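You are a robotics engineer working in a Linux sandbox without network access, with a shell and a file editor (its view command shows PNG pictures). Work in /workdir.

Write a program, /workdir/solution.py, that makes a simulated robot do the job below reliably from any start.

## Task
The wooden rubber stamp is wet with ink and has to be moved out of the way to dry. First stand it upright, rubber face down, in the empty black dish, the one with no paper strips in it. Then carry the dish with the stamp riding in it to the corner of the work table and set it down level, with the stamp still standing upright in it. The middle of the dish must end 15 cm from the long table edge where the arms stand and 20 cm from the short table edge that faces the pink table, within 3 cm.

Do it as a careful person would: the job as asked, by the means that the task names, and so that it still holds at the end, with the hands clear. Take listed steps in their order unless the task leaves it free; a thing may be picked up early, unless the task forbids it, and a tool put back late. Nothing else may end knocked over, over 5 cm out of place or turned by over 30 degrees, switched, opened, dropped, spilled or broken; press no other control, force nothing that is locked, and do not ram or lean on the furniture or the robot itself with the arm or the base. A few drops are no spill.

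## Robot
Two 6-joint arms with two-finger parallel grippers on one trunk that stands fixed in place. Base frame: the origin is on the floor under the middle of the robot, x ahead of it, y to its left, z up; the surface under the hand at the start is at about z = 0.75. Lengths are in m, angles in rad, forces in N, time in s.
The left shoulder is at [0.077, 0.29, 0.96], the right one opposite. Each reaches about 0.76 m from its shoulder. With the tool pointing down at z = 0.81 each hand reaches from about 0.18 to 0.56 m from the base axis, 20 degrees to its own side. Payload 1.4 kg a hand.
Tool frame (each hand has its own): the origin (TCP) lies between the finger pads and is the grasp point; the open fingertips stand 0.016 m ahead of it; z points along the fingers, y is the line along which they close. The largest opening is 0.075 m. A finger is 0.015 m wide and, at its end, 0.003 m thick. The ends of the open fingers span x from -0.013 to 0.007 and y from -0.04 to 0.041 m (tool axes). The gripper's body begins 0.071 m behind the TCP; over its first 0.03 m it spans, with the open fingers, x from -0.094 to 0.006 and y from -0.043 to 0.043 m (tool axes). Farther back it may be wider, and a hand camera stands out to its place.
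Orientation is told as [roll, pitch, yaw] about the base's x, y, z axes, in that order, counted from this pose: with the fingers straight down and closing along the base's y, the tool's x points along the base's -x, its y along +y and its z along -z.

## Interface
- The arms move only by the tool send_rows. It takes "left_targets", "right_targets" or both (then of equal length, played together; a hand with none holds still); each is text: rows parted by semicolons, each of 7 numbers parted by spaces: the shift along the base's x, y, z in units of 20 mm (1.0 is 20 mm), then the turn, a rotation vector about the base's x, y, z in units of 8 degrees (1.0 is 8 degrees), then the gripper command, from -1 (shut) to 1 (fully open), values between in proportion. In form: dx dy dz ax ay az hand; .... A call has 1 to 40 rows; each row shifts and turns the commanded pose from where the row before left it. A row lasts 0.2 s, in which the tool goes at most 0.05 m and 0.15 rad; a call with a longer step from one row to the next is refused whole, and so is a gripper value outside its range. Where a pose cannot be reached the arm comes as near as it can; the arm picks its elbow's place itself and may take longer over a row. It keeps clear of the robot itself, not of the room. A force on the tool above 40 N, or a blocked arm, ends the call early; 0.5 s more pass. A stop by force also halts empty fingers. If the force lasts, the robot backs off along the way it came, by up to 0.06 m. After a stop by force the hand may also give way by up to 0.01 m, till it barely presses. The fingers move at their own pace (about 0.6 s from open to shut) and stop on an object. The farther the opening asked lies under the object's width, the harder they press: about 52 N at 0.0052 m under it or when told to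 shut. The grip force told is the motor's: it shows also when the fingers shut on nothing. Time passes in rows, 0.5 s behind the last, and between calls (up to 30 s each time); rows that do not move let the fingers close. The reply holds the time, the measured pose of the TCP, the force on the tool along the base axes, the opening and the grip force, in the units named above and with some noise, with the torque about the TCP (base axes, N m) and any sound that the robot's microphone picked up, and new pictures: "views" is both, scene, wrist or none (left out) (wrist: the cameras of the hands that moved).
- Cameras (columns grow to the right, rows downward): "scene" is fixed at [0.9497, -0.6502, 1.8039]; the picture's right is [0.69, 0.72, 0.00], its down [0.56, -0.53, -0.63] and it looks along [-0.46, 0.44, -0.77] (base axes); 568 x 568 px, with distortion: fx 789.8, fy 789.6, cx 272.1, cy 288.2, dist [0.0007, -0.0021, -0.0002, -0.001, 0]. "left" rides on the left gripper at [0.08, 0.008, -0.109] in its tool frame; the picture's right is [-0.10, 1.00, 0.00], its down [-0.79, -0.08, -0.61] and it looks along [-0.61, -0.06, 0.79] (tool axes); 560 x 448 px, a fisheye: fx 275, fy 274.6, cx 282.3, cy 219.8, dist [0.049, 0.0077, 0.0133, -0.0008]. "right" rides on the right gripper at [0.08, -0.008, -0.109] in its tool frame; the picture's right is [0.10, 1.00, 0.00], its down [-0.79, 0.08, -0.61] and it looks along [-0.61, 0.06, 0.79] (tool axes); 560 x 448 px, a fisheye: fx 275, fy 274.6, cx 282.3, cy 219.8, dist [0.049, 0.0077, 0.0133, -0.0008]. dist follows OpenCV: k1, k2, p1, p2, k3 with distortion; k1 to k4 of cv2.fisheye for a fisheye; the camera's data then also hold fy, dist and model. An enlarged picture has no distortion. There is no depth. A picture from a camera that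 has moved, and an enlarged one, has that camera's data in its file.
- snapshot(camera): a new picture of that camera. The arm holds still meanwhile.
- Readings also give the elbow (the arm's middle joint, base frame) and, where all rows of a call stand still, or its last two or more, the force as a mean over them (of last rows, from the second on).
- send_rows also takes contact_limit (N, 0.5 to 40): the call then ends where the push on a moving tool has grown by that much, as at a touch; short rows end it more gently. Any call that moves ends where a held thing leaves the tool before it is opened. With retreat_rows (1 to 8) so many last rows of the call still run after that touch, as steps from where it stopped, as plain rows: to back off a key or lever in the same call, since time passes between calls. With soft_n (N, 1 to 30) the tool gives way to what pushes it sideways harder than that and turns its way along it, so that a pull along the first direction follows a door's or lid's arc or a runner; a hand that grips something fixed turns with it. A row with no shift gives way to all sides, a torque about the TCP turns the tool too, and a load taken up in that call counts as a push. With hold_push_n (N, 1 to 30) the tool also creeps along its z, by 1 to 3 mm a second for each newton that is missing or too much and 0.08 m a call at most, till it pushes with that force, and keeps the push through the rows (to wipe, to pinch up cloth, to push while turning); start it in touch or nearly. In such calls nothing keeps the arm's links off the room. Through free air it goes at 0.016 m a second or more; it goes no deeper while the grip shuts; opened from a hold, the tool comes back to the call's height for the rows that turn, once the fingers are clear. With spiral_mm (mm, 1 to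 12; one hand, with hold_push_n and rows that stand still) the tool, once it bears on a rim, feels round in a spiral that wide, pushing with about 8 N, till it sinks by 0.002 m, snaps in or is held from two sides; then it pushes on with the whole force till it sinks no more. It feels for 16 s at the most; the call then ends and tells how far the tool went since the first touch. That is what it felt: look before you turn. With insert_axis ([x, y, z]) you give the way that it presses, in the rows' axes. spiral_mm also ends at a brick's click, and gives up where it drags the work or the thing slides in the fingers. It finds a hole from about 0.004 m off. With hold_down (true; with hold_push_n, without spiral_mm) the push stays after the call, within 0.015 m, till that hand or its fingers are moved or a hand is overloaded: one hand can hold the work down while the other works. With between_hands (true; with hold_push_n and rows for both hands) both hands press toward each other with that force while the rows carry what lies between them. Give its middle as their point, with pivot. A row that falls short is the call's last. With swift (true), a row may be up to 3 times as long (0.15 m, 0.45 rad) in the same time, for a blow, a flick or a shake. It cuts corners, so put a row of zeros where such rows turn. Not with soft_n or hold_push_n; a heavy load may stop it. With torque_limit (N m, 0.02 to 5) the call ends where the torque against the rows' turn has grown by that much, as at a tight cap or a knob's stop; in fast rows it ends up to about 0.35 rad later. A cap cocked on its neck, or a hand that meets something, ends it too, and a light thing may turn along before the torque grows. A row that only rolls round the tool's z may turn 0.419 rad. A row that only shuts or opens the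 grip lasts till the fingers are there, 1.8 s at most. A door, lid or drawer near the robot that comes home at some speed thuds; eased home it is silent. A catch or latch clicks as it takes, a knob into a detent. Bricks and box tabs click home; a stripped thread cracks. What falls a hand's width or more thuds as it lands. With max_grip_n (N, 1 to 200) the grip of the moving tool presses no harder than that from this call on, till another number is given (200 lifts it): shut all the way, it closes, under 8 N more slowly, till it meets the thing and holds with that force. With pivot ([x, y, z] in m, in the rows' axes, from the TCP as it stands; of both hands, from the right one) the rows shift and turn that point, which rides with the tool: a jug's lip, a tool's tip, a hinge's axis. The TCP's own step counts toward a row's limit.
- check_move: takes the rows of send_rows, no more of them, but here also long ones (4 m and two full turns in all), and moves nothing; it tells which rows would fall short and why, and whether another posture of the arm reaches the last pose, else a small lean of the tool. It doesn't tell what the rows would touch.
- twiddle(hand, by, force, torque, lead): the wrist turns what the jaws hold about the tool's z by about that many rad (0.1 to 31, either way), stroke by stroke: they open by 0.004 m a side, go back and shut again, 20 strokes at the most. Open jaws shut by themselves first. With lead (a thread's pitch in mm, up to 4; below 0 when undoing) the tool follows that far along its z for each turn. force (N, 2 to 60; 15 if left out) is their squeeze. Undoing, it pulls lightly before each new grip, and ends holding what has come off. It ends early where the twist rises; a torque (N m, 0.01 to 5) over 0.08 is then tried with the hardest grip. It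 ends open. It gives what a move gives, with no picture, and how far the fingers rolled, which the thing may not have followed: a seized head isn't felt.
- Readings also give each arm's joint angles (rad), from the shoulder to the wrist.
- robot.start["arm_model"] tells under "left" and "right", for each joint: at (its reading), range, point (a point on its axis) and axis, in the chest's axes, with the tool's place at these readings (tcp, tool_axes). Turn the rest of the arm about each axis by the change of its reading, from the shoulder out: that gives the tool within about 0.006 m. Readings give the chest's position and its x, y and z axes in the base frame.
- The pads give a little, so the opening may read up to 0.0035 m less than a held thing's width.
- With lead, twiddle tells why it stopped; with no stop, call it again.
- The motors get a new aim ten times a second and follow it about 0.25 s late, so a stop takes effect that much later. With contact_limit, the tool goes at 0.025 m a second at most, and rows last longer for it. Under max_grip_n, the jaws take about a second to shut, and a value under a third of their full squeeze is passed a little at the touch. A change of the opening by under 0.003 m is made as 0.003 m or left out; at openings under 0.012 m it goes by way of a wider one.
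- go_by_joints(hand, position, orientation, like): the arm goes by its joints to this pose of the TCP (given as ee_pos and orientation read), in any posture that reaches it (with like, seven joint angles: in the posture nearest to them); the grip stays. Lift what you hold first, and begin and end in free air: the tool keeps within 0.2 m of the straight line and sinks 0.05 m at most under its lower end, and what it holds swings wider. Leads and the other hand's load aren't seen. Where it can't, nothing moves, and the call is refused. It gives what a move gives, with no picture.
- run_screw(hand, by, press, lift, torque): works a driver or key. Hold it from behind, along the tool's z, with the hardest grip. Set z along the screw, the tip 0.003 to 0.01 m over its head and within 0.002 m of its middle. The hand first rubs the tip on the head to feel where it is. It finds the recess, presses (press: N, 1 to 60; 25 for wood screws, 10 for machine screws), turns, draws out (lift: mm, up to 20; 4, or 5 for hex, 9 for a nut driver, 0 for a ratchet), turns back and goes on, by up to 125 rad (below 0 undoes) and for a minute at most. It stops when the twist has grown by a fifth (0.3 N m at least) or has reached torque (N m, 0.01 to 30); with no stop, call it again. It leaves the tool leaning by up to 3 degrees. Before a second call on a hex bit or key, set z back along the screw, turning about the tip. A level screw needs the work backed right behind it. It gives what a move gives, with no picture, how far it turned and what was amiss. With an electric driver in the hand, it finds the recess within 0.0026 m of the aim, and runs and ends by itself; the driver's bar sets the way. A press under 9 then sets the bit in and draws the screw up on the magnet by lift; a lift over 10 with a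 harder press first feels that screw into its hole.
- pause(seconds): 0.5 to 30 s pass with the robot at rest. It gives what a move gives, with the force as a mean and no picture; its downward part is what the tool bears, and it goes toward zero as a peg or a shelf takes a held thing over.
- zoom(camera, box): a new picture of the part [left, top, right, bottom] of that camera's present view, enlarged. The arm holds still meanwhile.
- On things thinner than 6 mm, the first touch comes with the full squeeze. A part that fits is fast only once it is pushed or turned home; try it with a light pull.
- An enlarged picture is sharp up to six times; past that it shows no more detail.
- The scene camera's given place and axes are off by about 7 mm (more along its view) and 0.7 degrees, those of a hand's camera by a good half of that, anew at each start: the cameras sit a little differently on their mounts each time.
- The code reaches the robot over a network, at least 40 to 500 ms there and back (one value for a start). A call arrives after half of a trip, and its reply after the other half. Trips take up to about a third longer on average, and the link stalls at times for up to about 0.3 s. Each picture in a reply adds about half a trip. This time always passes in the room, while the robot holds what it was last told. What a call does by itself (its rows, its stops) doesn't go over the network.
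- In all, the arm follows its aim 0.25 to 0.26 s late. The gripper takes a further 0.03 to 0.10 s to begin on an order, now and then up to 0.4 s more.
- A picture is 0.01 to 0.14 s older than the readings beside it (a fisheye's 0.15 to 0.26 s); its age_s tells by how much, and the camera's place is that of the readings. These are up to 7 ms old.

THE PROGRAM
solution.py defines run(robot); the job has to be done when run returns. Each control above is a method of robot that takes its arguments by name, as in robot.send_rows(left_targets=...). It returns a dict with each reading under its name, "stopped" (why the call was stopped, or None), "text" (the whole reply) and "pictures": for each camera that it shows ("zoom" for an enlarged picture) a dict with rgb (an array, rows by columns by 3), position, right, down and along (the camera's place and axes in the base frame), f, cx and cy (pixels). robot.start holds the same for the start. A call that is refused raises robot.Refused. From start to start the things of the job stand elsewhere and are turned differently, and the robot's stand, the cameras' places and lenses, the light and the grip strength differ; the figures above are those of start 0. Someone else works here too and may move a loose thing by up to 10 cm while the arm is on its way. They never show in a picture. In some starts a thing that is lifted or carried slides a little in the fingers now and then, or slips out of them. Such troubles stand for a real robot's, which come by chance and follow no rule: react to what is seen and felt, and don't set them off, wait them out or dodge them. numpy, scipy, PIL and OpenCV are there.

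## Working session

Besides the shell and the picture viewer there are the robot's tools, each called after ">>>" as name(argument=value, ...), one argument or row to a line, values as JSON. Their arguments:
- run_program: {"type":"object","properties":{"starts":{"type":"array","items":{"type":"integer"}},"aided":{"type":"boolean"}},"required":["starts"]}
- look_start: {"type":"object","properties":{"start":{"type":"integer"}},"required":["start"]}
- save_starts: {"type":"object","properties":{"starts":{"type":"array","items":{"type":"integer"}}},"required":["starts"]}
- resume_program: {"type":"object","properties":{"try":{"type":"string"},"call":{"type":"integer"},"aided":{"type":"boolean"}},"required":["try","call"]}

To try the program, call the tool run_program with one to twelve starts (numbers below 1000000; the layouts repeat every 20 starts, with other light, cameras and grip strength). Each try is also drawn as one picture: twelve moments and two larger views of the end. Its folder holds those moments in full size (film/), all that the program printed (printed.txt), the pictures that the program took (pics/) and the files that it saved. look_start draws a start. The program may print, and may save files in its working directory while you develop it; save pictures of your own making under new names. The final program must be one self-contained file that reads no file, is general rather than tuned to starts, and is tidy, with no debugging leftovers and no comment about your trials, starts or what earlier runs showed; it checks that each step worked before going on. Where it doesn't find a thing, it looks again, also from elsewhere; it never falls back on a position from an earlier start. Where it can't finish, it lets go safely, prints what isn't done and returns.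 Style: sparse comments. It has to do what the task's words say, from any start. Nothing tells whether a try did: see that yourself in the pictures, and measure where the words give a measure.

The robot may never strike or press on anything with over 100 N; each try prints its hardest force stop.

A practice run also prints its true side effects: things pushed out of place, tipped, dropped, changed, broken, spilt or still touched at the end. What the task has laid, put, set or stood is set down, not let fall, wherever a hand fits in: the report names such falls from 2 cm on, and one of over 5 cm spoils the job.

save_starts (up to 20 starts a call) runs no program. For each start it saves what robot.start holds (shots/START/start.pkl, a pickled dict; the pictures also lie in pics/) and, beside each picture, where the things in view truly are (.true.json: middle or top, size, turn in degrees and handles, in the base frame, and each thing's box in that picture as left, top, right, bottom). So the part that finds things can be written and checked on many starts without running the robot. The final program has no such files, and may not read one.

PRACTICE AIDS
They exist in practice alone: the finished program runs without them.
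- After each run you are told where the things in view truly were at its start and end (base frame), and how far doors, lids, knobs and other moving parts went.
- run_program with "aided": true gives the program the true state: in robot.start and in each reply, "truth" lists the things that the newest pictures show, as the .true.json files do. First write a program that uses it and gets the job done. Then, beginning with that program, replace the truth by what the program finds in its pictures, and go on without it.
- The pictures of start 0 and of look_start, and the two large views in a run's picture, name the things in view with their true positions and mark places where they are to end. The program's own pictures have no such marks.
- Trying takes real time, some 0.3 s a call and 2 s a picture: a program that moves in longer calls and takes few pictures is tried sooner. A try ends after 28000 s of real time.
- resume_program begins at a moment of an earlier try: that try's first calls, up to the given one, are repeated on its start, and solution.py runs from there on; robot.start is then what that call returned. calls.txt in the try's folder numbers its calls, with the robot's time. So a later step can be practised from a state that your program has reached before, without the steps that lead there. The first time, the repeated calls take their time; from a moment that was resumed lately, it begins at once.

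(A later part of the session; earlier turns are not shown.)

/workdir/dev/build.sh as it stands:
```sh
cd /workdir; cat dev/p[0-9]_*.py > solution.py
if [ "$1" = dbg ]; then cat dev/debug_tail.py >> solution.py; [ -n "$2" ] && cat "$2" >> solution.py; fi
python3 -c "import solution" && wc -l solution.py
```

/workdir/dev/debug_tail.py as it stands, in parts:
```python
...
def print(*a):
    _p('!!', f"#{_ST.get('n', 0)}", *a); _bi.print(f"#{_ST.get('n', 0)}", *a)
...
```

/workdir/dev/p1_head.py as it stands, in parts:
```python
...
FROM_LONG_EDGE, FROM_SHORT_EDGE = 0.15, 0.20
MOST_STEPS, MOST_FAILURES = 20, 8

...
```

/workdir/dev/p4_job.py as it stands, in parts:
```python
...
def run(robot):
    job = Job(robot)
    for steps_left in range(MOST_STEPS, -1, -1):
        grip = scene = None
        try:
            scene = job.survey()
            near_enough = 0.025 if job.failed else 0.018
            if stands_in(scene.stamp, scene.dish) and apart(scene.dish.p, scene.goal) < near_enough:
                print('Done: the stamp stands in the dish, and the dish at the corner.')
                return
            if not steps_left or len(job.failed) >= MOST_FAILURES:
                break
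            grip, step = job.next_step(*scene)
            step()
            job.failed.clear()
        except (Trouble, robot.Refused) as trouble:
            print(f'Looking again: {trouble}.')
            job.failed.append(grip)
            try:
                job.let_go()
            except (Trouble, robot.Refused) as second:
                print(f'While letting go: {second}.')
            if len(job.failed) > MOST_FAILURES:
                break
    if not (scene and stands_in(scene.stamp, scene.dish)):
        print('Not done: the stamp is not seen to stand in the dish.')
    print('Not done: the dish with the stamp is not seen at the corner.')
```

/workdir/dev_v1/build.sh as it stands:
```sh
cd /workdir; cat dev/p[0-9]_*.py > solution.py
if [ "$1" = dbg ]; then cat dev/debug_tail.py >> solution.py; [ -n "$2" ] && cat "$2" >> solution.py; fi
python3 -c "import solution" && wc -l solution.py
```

View /workdir/pics/t10.png

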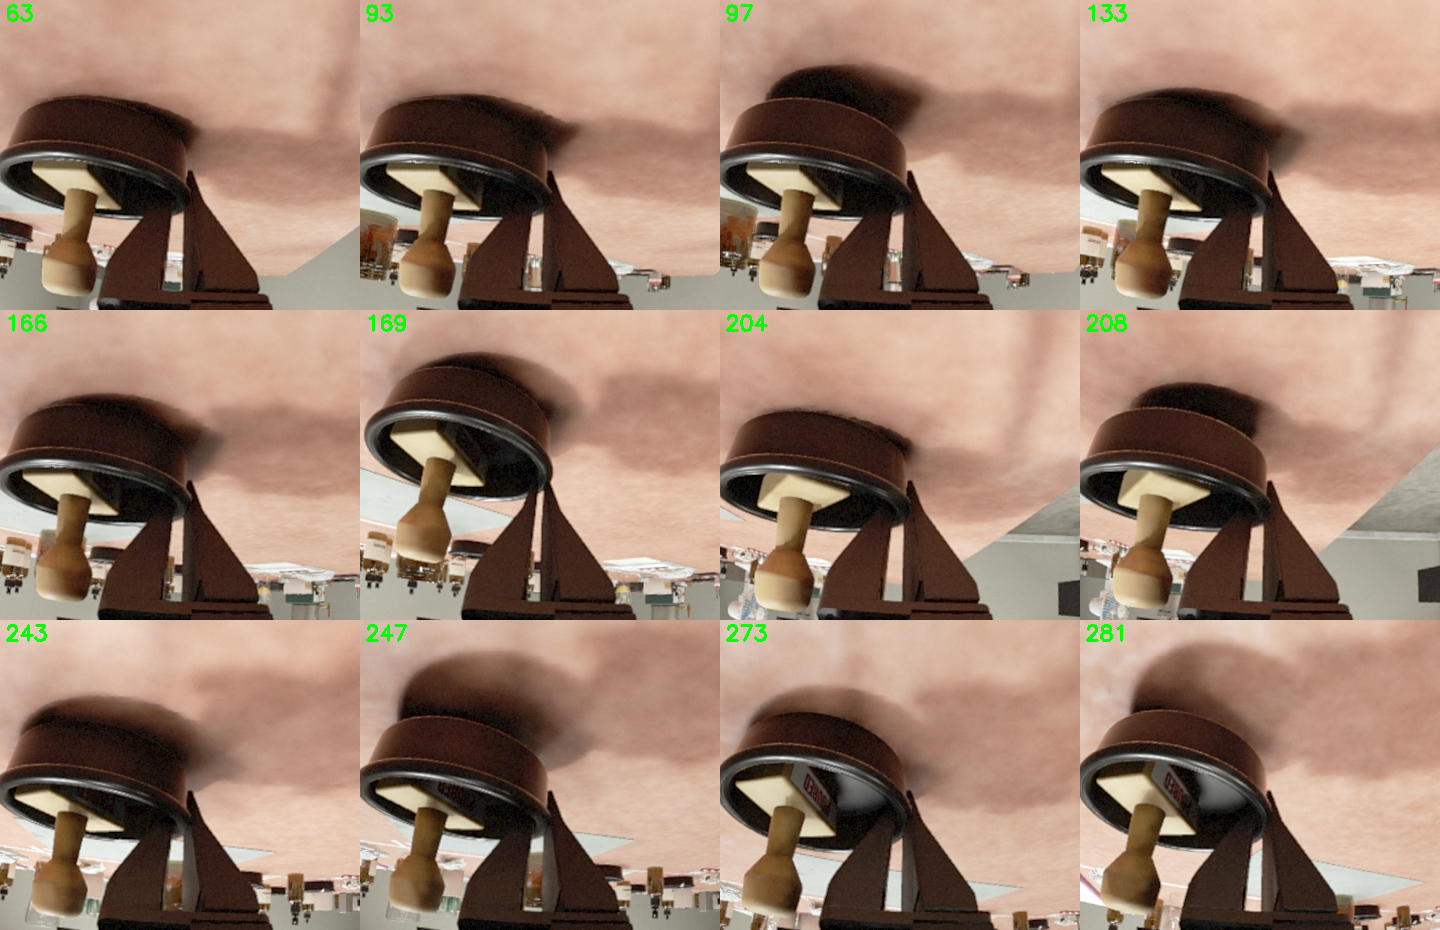

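```bash
cd /workdir && sed -i 's/^MOST_STEPS, MOST_FAILURES = 20, 8$/MOST_STEPS, MOST_FAILURES = 30, 16/' dev/p1_head.py && sed -i 's/near_enough = 0.025 if job.failed else 0.018/near_enough = 0.022 if job.failed else 0.018/' dev/p4_job.py && sh dev/build.sh && diff dev/final_v3.py solution.py; cp solution.py dev/final_v4.py
```

```text
1273 solution.py
13c13
< MOST_STEPS, MOST_FAILURES = 20, 8
---
> MOST_STEPS, MOST_FAILURES = 30, 16
1253c1253
<             near_enough = 0.025 if job.failed else 0.018
---
>             near_enough = 0.022 if job.failed else 0.018
```

>>> run_program(
  starts=[110740,121761,132782,143803,154824,165845,176866,187887,198908,209929,220950,231971],
)

```text
start 110740: the program ran to its end; ended at 152 s after 99 calls; force stops 0; side effects: none; picture: runs/031_start110740/film.png
truly, at the start (base frame, m): rubber stamp middle [0.394, 0.181, 0.789], turned -153.0 degrees; empty dish middle [0.481, -0.045, 0.765], turned -94.0 degrees; work table corner by the pink table top [0.43, -0.25, 0.75], turned -90.0 degrees
truly, at the end (base frame, m): rubber stamp middle [0.444, -0.248, 0.794], turned -173.0 degrees; empty dish middle [0.447, -0.244, 0.765], turned -120.0 degrees; work table corner by the pink table top [0.43, -0.25, 0.75], turned -90.0 degrees
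Done: the stamp stands in the dish, and the dish at the corner.

start 121761: the program ran to its end; ended at 132 s after 100 calls; force stops 0; side effects: none; picture: runs/031_start121761/film.png
truly, at the start (base frame, m): rubber stamp middle [0.523, 0.149, 0.789], turned -69.0 degrees; empty dish middle [0.529, -0.001, 0.765], turned 174.0 degrees; work table corner by the pink table top [0.53, -0.2, 0.75], turned -90.0 degrees
truly, at the end (base frame, m): rubber stamp middle [0.547, -0.193, 0.794], turned -171.0 degrees; empty dish middle [0.547, -0.191, 0.765], turned 137.0 degrees; work table corner by the pink table top [0.53, -0.2, 0.75], turned -90.0 degrees
Done: the stamp stands in the dish, and the dish at the corner.

start 132782: the program ran to its end; ended at 118 s after 91 calls; force stops 0; side effects: none; picture: runs/031_start132782/film.png
truly, at the start (base frame, m): rubber stamp middle [0.487, 0.137, 0.789], turned 169.0 degrees; empty dish middle [0.376, 0.053, 0.765], turned -97.0 degrees; work table corner by the pink table top [0.43, -0.2, 0.75], turned -90.0 degrees
truly, at the end (base frame, m): rubber stamp middle [0.444, -0.198, 0.794], turned -173.0 degrees; empty dish middle [0.448, -0.204, 0.765], turned -129.0 degrees; work table corner by the pink table top [0.43, -0.2, 0.75], turned -90.0 degrees
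truly, parts that move: spray button slides from 0 (shut) to 4 (open) mm: -0 at the start, -0 to -0 on the way, -0 at the end
Done: the stamp stands in the dish, and the dish at the corner.

start 143803: the program ran to its end; ended at 267 s after 204 calls; force stops 0; side effects: none; picture: runs/031_start143803/film.png
truly, at the start (base frame, m): rubber stamp middle [0.554, 0.242, 0.789], turned 15.0 degrees; empty dish middle [0.563, 0.141, 0.765], turned 16.0 degrees; work table corner by the pink table top [0.53, -0.15, 0.75], turned -90.0 degrees
truly, at the end (base frame, m): rubber stamp middle [0.542, -0.151, 0.794], turned 3.0 degrees; empty dish middle [0.547, -0.142, 0.765], turned 39.0 degrees; work table corner by the pink table top [0.53, -0.15, 0.75], turned -90.0 degrees
truly, parts that move: spray button slides from 0 (shut) to 4 (open) mm: -0 at the start, -0 to -0 on the way, -0 at the end
Looking again: the dish is sliding out of the fingers.
Looking again: the right arm stopped in row 5 (right hand): the held thing left the tool; the commanded pose is now the measured one.
Done: the stamp stands in the dish, and the dish at the corner.

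start 154824: the program ran to its end; ended at 130 s after 87 calls; force stops 0; side effects: none; picture: runs/031_start154824/film.png
truly, at the start (base frame, m): rubber stamp middle [0.538, 0.189, 0.789], turned 60.0 degrees; empty dish middle [0.53, 0.088, 0.765], turned 3.0 degrees; work table corner by the pink table top [0.48, -0.15, 0.75], turned -90.0 degrees
truly, at the end (base frame, m): rubber stamp middle [0.499, -0.141, 0.794], turned 19.0 degrees; empty dish middle [0.497, -0.146, 0.765], turned -4.0 degrees; work table corner by the pink table top [0.48, -0.15, 0.75], turned -90.0 degrees
truly, parts that move: spray button slides from 0 (shut) to 4 (open) mm: -0 at the start, -0 to -0 on the way, -0 at the end
Done: the stamp stands in the dish, and the dish at the corner.

start 165845: the program ran to its end; ended at 137 s after 91 calls; force stops 0; side effects: none; picture: runs/031_start165845/film.png
truly, at the start (base frame, m): rubber stamp middle [0.371, 0.182, 0.789], turned -59.0 degrees; empty dish middle [0.495, 0.046, 0.765], turned -7.0 degrees; work table corner by the pink table top [0.43, -0.25, 0.75], turned -90.0 degrees; metal sheet middle [0.729, 0.012, 0.751], turned -93.0 degrees; candle jar middle [0.789, 0.099, 0.798], turned -20.0 degrees
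truly, at the end (base frame, m): rubber stamp middle [0.448, -0.249, 0.794], turned -151.0 degrees; empty dish middle [0.444, -0.244, 0.765], turned -45.0 degrees; work table corner by the pink table top [0.43, -0.25, 0.75], turned -90.0 degrees
truly, parts that move: spray button slides from 0 (shut) to 4 (open) mm: -0 at the start, -0 to -0 on the way, -0 at the end
Done: the stamp stands in the dish, and the dish at the corner.

start 176866: the program ran to its end; ended at 131 s after 101 calls; force stops 0; side effects: none; picture: runs/031_start176866/film.png
truly, at the start (base frame, m): rubber stamp middle [0.504, 0.276, 0.789], turned 101.0 degrees; empty dish middle [0.522, 0.039, 0.765], turned -48.0 degrees; work table corner by the pink table top [0.53, -0.2, 0.75], turned -90.0 degrees
truly, at the end (base frame, m): rubber stamp middle [0.544, -0.207, 0.794], turned 12.0 degrees; empty dish middle [0.543, -0.201, 0.765], turned -84.0 degrees; work table corner by the pink table top [0.53, -0.2, 0.75], turned -90.0 degrees
truly, parts that move: spray button slides from 0 (shut) to 4 (open) mm: -0 at the start, -0 to -0 on the way, -0 at the end
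Done: the stamp stands in the dish, and the dish at the corner.

start 187887: the program ran to its end; ended at 135 s after 97 calls; force stops 0; side effects: none; picture: runs/031_start187887/film.png
truly, at the start (base frame, m): rubber stamp middle [0.525, 0.187, 0.789], turned -2.0 degrees; empty dish middle [0.41, 0.073, 0.765], turned 172.0 degrees; work table corner by the pink table top [0.48, -0.15, 0.75], turned -90.0 degrees
truly, at the end (base frame, m): rubber stamp middle [0.494, -0.144, 0.794], turned 8.0 degrees; empty dish middle [0.497, -0.149, 0.765], turned 146.0 degrees; work table corner by the pink table top [0.48, -0.15, 0.75], turned -90.0 degrees
truly, parts that move: spray button slides from 0 (shut) to 4 (open) mm: -0 at the start, -0 to -0 on the way, -0 at the end
Done: the stamp stands in the dish, and the dish at the corner.

start 198908: the program ran to its end; ended at 137 s after 97 calls; force stops 0; side effects: none; picture: runs/031_start198908/film.png
truly, at the start (base frame, m): rubber stamp middle [0.429, 0.18, 0.789], turned 22.0 degrees; empty dish middle [0.367, 0.027, 0.765], turned 119.0 degrees; work table corner by the pink table top [0.43, -0.2, 0.75], turned -90.0 degrees; record card middle [0.698, 0.664, 0.751], turned -88.0 degrees
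truly, at the end (base frame, m): rubber stamp middle [0.439, -0.182, 0.794], turned 19.0 degrees; empty dish middle [0.443, -0.186, 0.765], turned 92.0 degrees; work table corner by the pink table top [0.43, -0.2, 0.75], turned -90.0 degrees
Done: the stamp stands in the dish, and the dish at the corner.

start 209929: the program ran to its end; ended at 157 s after 107 calls; force stops 0; side effects: none; picture: runs/031_start209929/film.png
truly, at the start (base frame, m): rubber stamp middle [0.505, 0.261, 0.789], turned -55.0 degrees; empty dish middle [0.554, 0.076, 0.765], turned -131.0 degrees; work table corner by the pink table top [0.48, -0.2, 0.75], turned -90.0 degrees
truly, at the end (base frame, m): rubber stamp middle [0.498, -0.19, 0.794], turned -146.0 degrees; empty dish middle [0.499, -0.188, 0.765], turned -176.0 degrees; work table corner by the pink table top [0.48, -0.2, 0.75], turned -90.0 degrees
truly, parts that move: spray button slides from 0 (shut) to 4 (open) mm: -0 at the start, -0 to -0 on the way, -0 at the end
Done: the stamp stands in the dish, and the dish at the corner.

start 220950: the program ran to its end; ended at 121 s after 96 calls; force stops 0; side effects: none; picture: runs/031_start220950/film.png
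truly, at the start (base frame, m): rubber stamp middle [0.486, 0.101, 0.789], turned 18.0 degrees; empty dish middle [0.544, 0.003, 0.765], turned 86.0 degrees; work table corner by the pink table top [0.48, -0.2, 0.75], turned -90.0 degrees
truly, at the end (base frame, m): rubber stamp middle [0.492, -0.201, 0.794], turned 2.0 degrees; empty dish middle [0.494, -0.195, 0.765], turned 59.0 degrees; work table corner by the pink table top [0.48, -0.2, 0.75], turned -90.0 degrees
Done: the stamp stands in the dish, and the dish at the corner.

start 231971: the program ran to its end; ended at 202 s after 138 calls; force stops 0; side effects: none; picture: runs/031_start231971/film.png
truly, at the start (base frame, m): rubber stamp middle [0.432, 0.248, 0.789], turned -90.0 degrees; empty dish middle [0.513, 0.143, 0.765], turned 85.0 degrees; work table corner by the pink table top [0.48, -0.15, 0.75], turned -90.0 degrees
truly, at the end (base frame, m): rubber stamp middle [0.489, -0.152, 0.794], turned 1.0 degrees; empty dish middle [0.489, -0.143, 0.765], turned 118.0 degrees; work table corner by the pink table top [0.48, -0.15, 0.75], turned -90.0 degrees
truly, parts that move: spray button slides from 0 (shut) to 4 (open) mm: -0 at the start, -0 to -0 on the way, -0 at the end
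Done: the stamp stands in the dish, and the dish at the corner.
```

>>> run_program(
  starts=[342992,354013,365034,376055,387076,398097,409118,420139,431143,442169,453191,464216],
)

```text
start 342992: the program ran to its end; ended at 134 s after 95 calls; force stops 0; side effects: none; picture: runs/032_start342992/film.png
truly, at the start (base frame, m): rubber stamp middle [0.549, 0.357, 0.789], turned -150.0 degrees; empty dish middle [0.515, 0.071, 0.765], turned -165.0 degrees; work table corner by the pink table top [0.48, -0.15, 0.75], turned -90.0 degrees
truly, at the end (base frame, m): rubber stamp middle [0.492, -0.134, 0.794], turned -167.0 degrees; empty dish middle [0.495, -0.139, 0.765], turned 178.0 degrees; work table corner by the pink table top [0.48, -0.15, 0.75], turned -90.0 degrees
truly, parts that move: spray button slides from 0 (shut) to 4 (open) mm: -0 at the start, -0 to -0 on the way, -0 at the end
Done: the stamp stands in the dish, and the dish at the corner.

start 354013: the program ran to its end; ended at 125 s after 100 calls; force stops 0; side effects: none; picture: runs/032_start354013/film.png
truly, at the start (base frame, m): rubber stamp middle [0.431, 0.273, 0.789], turned 26.0 degrees; empty dish middle [0.514, 0.113, 0.765], turned -23.0 degrees; work table corner by the pink table top [0.48, -0.2, 0.75], turned -90.0 degrees
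truly, at the end (base frame, m): rubber stamp middle [0.497, -0.206, 0.794], turned -5.0 degrees; empty dish middle [0.495, -0.2, 0.765], turned -74.0 degrees; work table corner by the pink table top [0.48, -0.2, 0.75], turned -90.0 degrees
Done: the stamp stands in the dish, and the dish at the corner.

start 365034: the program ran to its end; ended at 125 s after 103 calls; force stops 0; side effects: none; picture: runs/032_start365034/film.png
truly, at the start (base frame, m): rubber stamp middle [0.506, 0.322, 0.789], turned 54.0 degrees; empty dish middle [0.496, 0.044, 0.765], turned 72.0 degrees; work table corner by the pink table top [0.43, -0.15, 0.75], turned -90.0 degrees; metal sheet middle [0.729, 0.112, 0.751], turned -93.0 degrees; candle jar middle [0.789, 0.199, 0.798], turned -20.0 degrees
truly, at the end (base frame, m): rubber stamp middle [0.448, -0.151, 0.794], turned 21.0 degrees; empty dish middle [0.451, -0.158, 0.765], turned 56.0 degrees; work table corner by the pink table top [0.43, -0.15, 0.75], turned -90.0 degrees
truly, parts that move: spray button slides from 0 (shut) to 4 (open) mm: -0 at the start, -0 to -0 on the way, -0 at the end
Done: the stamp stands in the dish, and the dish at the corner.

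start 376055: the program ran to its end; ended at 122 s after 102 calls; force stops 0; side effects: none; picture: runs/032_start376055/film.png
truly, at the start (base frame, m): rubber stamp middle [0.407, 0.204, 0.789], turned 166.0 degrees; empty dish middle [0.478, 0.011, 0.765], turned 176.0 degrees; work table corner by the pink table top [0.43, -0.2, 0.75], turned -90.0 degrees
truly, at the end (base frame, m): rubber stamp middle [0.446, -0.184, 0.794], turned -175.0 degrees; empty dish middle [0.448, -0.189, 0.765], turned 161.0 degrees; work table corner by the pink table top [0.43, -0.2, 0.75], turned -90.0 degrees
Done: the stamp stands in the dish, and the dish at the corner.

start 387076: the program ran to its end; ended at 120 s after 95 calls; force stops 0; side effects: none; picture: runs/032_start387076/film.png
truly, at the start (base frame, m): rubber stamp middle [0.46, 0.339, 0.789], turned 28.0 degrees; empty dish middle [0.562, 0.112, 0.765], turned 106.0 degrees; work table corner by the pink table top [0.48, -0.15, 0.75], turned -90.0 degrees
truly, at the end (base frame, m): rubber stamp middle [0.497, -0.157, 0.794], turned -35.0 degrees; empty dish middle [0.502, -0.151, 0.765], turned 93.0 degrees; work table corner by the pink table top [0.48, -0.15, 0.75], turned -90.0 degrees
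truly, parts that move: spray button slides from 0 (shut) to 4 (open) mm: -0 at the start, -0 to -0 on the way, -0 at the end
Done: the stamp stands in the dish, and the dish at the corner.

start 398097: the program ran to its end; ended at 166 s after 132 calls; force stops 0; side effects: none; picture: runs/032_start398097/film.png
truly, at the start (base frame, m): rubber stamp middle [0.493, 0.198, 0.789], turned -165.0 degrees; empty dish middle [0.446, 0.006, 0.765], turned 63.0 degrees; work table corner by the pink table top [0.43, -0.25, 0.75], turned -90.0 degrees; record card middle [0.698, 0.614, 0.751], turned -88.0 degrees
truly, at the end (base frame, m): rubber stamp middle [0.449, -0.238, 0.794], turned -180.0 degrees; empty dish middle [0.45, -0.245, 0.765], turned 26.0 degrees; work table corner by the pink table top [0.43, -0.25, 0.75], turned -90.0 degrees
truly, parts that move: spray button slides from 0 (shut) to 4 (open) mm: -0 at the start, -0 to -0 on the way, -0 at the end
Done: the stamp stands in the dish, and the dish at the corner.

start 409118: the program ran to its end; ended at 154 s after 98 calls; force stops 0; side effects: none; picture: runs/032_start409118/film.png
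truly, at the start (base frame, m): rubber stamp middle [0.516, 0.392, 0.789], turned -122.0 degrees; empty dish middle [0.38, 0.095, 0.765], turned 47.0 degrees; work table corner by the pink table top [0.43, -0.15, 0.75], turned -90.0 degrees
truly, at the end (base frame, m): rubber stamp middle [0.446, -0.142, 0.794], turned -175.0 degrees; empty dish middle [0.447, -0.147, 0.765], turned 15.0 degrees; work table corner by the pink table top [0.43, -0.15, 0.75], turned -90.0 degrees
truly, parts that move: spray button slides from 0 (shut) to 4 (open) mm: -0 at the start, -0 to -0 on the way, -0 at the end
Done: the stamp stands in the dish, and the dish at the corner.

start 420139: the program ran to its end; ended at 157 s after 98 calls; force stops 0; side effects: none; picture: runs/032_start420139/film.png
truly, at the start (base frame, m): rubber stamp middle [0.577, 0.227, 0.789], turned -169.0 degrees; empty dish middle [0.449, 0.11, 0.765], turned -81.0 degrees; work table corner by the pink table top [0.48, -0.2, 0.75], turned -90.0 degrees
truly, at the end (base frame, m): rubber stamp middle [0.493, -0.205, 0.794], turned 179.0 degrees; empty dish middle [0.493, -0.198, 0.765], turned -132.0 degrees; work table corner by the pink table top [0.48, -0.2, 0.75], turned -90.0 degrees
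truly, parts that move: spray button slides from 0 (shut) to 4 (open) mm: -0 at the start, -0 to -0 on the way, -0 at the end
Done: the stamp stands in the dish, and the dish at the corner.

start 431143: the program ran to its end; ended at 190 s after 146 calls; force stops 0; side effects: none; picture: runs/032_start431143/film.png
truly, at the start (base frame, m): rubber stamp middle [0.554, 0.242, 0.789], turned 15.0 degrees; empty dish middle [0.563, 0.141, 0.765], turned 16.0 degrees; work table corner by the pink table top [0.53, -0.15, 0.75], turned -90.0 degrees
truly, at the end (base frame, m): rubber stamp middle [0.549, -0.135, 0.794], turned -6.0 degrees; empty dish middle [0.55, -0.142, 0.765], turned 25.0 degrees; work table corner by the pink table top [0.53, -0.15, 0.75], turned -90.0 degrees
truly, parts that move: spray button slides from 0 (shut) to 4 (open) mm: -0 at the start, -0 to -0 on the way, -0 at the end
Done: the stamp stands in the dish, and the dish at the corner.

start 442169: the program ran to its end; ended at 138 s after 116 calls; force stops 0; side effects: none; picture: runs/032_start442169/film.png
truly, at the start (base frame, m): rubber stamp middle [0.505, 0.261, 0.789], turned -55.0 degrees; empty dish middle [0.554, 0.076, 0.765], turned -131.0 degrees; work table corner by the pink table top [0.48, -0.2, 0.75], turned -90.0 degrees
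truly, at the end (base frame, m): rubber stamp middle [0.492, -0.217, 0.794], turned -160.0 degrees; empty dish middle [0.49, -0.209, 0.765], turned -175.0 degrees; work table corner by the pink table top [0.48, -0.2, 0.75], turned -90.0 degrees
truly, parts that move: spray button slides from 0 (shut) to 4 (open) mm: -0 at the start, -0 to -0 on the way, -0 at the end
Done: the stamp stands in the dish, and the dish at the corner.

start 453191: the program ran to its end; ended at 177 s after 134 calls; force stops 0; side effects: none; picture: runs/032_start453191/film.png
truly, at the start (base frame, m): rubber stamp middle [0.432, 0.248, 0.789], turned -90.0 degrees; empty dish middle [0.513, 0.143, 0.765], turned 85.0 degrees; work table corner by the pink table top [0.48, -0.15, 0.75], turned -90.0 degrees
truly, at the end (base frame, m): rubber stamp middle [0.495, -0.136, 0.794], turned -139.0 degrees; empty dish middle [0.499, -0.142, 0.765], turned 86.0 degrees; work table corner by the pink table top [0.48, -0.15, 0.75], turned -90.0 degrees
Looking again: the right arm stopped in row 1 (right hand): the held thing left the tool; the commanded pose is now the measured one.
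Done: the stamp stands in the dish, and the dish at the corner.

start 464216: the program ran to its end; ended at 136 s after 100 calls; force stops 0; side effects: none; picture: runs/032_start464216/film.png
truly, at the start (base frame, m): rubber stamp middle [0.46, 0.339, 0.789], turned 28.0 degrees; empty dish middle [0.562, 0.112, 0.765], turned 106.0 degrees; work table corner by the pink table top [0.48, -0.15, 0.75], turned -90.0 degrees
truly, at the end (base frame, m): rubber stamp middle [0.5, -0.15, 0.794], turned -70.0 degrees; empty dish middle [0.495, -0.154, 0.765], turned 58.0 degrees; work table corner by the pink table top [0.48, -0.15, 0.75], turned -90.0 degrees
truly, parts that move: spray button slides from 0 (shut) to 4 (open) mm: -0 at the start, -0 to -0 on the way, -0 at the end
Done: the stamp stands in the dish, and the dish at the corner.
```

```bash
cd /workdir && python3 - <<'E'
import numpy as np
R="""110740 .447 -.244 .444 -.248 .43 -.25
121761 .547 -.191 .547 -.193 .53 -.2
132782 .448 -.204 .444 -.198 .43 -.2
143803 .547 -.142 .542 -.151 .53 -.15
154824 .497 -.146 .499 -.141 .48 -.15
165845 .444 -.244 .448 -.249 .43 -.25
176866 .543 -.201 .544 -.207 .53 -.2
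187887 .497 -.149 .494 -.144 .48 -.15
198908 .443 -.186 .439 -.182 .43 -.2
209929 .499 -.188 .498 -.19 .48 -.2
220950 .494 -.195 .492 -.201 .48 -.2
231971 .489 -.143 .489 -.152 .48 -.15
342992 .495 -.139 .492 -.134 .48 -.15
354013 .495 -.2 .497 -.206 .48 -.2
365034 .451 -.158 .448 -.151 .43 -.15
376055 .448 -.189 .446 -.184 .43 -.2
387076 .502 -.151 .497 -.157 .48 -.15
398097 .45 -.245 .449 -.238 .43 -.25
409118 .447 -.147 .446 -.142 .43 -.15
420139 .493 -.198 .493 -.205 .48 -.2
431143 .55 -.142 .549 -.135 .53 -.15
442169 .49 -.209 .492 -.217 .48 -.2
453191 .499 -.142 .495 -.136 .48 -.15
464216 .495 -.154 .5 -.15 .48 -.15"""
A=np.array([l.split() for l in R.splitlines()],float)
e=np.hypot(*(A[:,1:3]-A[:,5:7]-[.02,0]).T)*1000; s=np.hypot(*(A[:,1:3]-A[:,3:5]).T)*1000
print('dish error mm: median %.0f max %.0f; stamp off centre max %.0f'%(np.median(e),e.max(),s.max()), 'layouts',len(set(A[:,0]%20)))
from PIL import Image
ims=[Image.open(f'runs/{r}/film.png').crop((0,0,1280,600)) for r in ('031_start143803','032_start453191','032_start398097')]
W=Image.new('RGB',(1280,1800))
for i,m in enumerate(ims): W.paste(m,(0,600*i))
W.save('pics/last3.png')
E
cmp solution.py runs/032_start464216/solution.py && echo same; grep -nE 'open\(|pickle|truth|import ' solution.py; grep -l 'Looking' runs/03[12]*/printed.txt
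```

```text
dish error mm: median 8 max 16; stamp off centre max 10 layouts 20
same
2:from collections import namedtuple
3:from functools import partial
5:import cv2
6:import numpy as np
7:from scipy.ndimage import map_coordinates
8:from scipy.spatial.transform import Rotation
runs/031_start143803/printed.txt
runs/032_start453191/printed.txt
```

View /workdir/pics/last3.png

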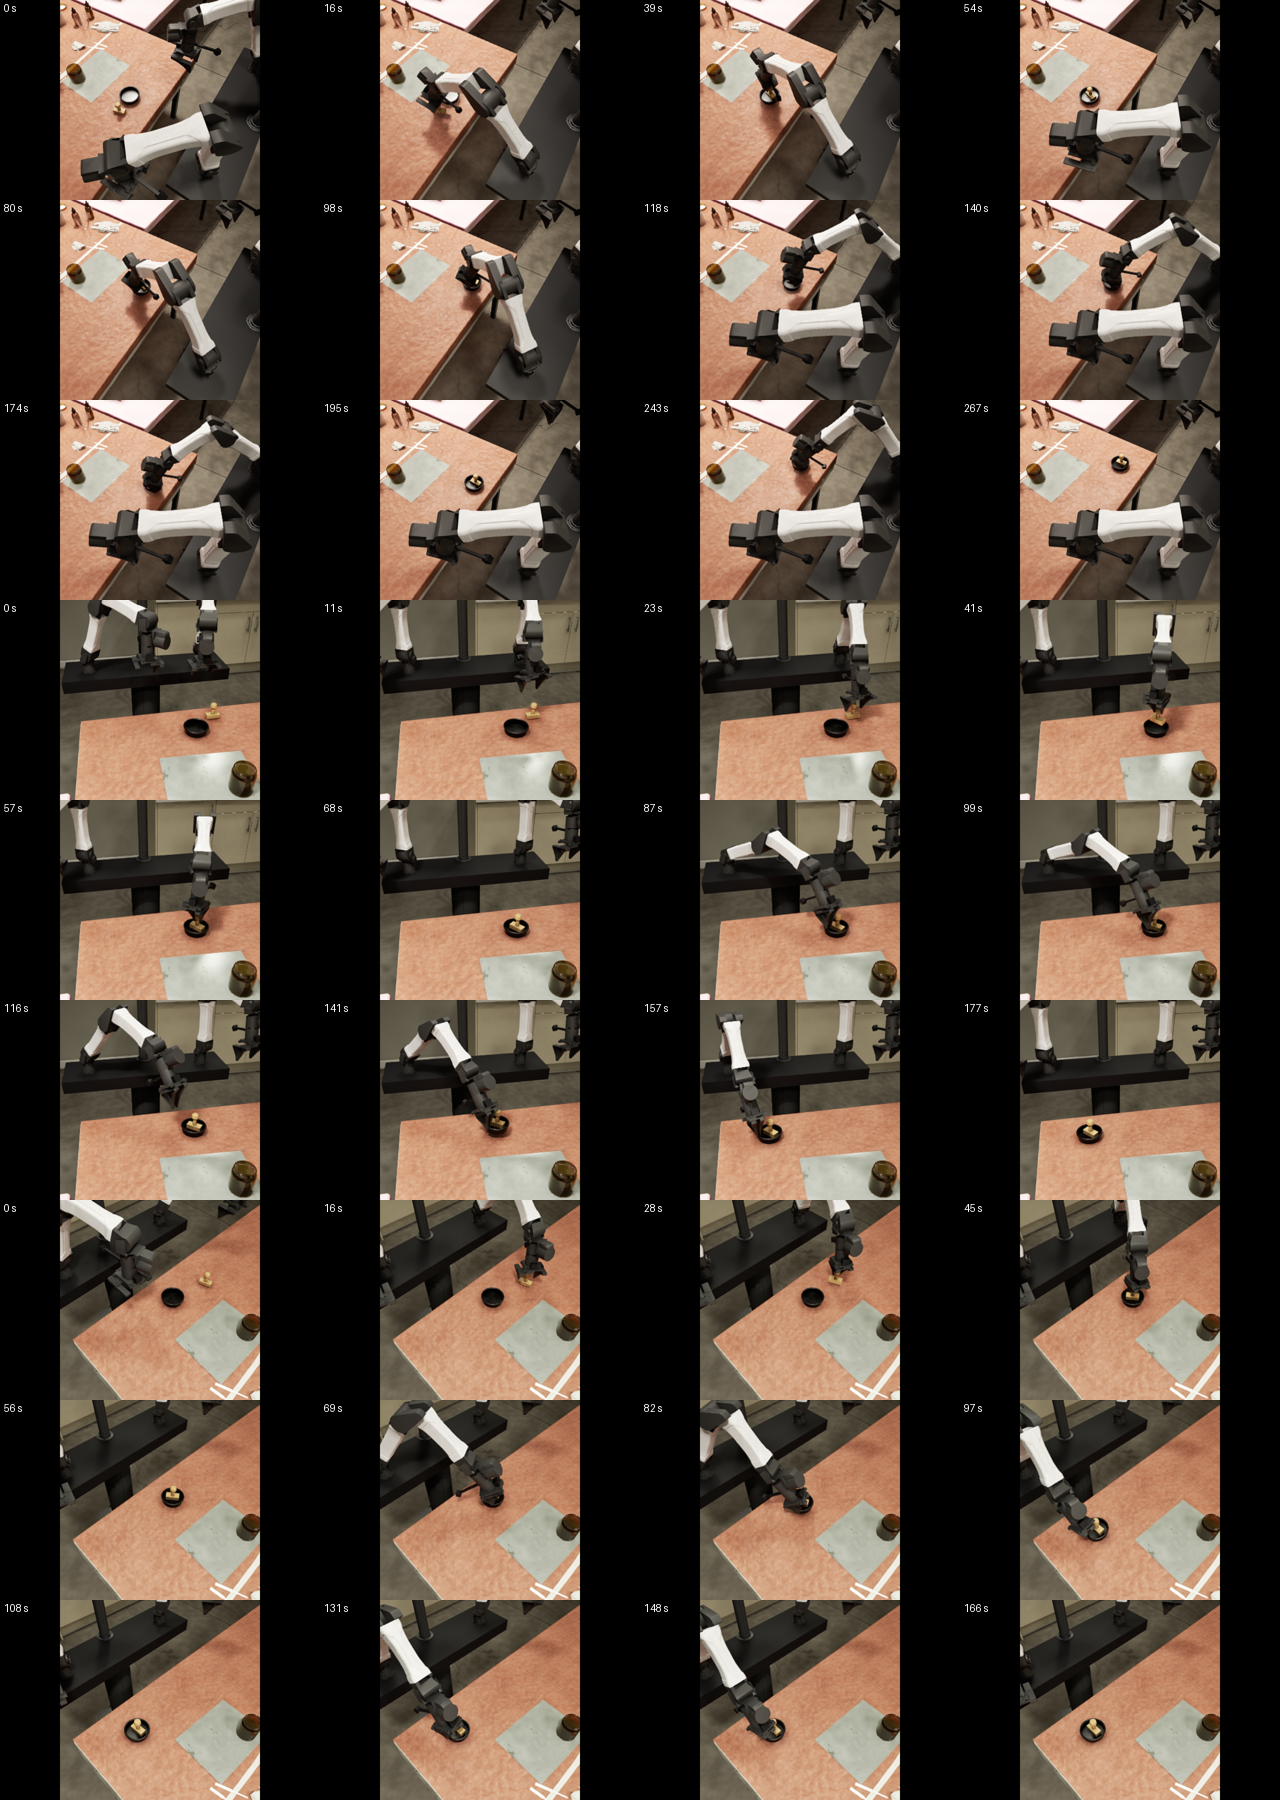

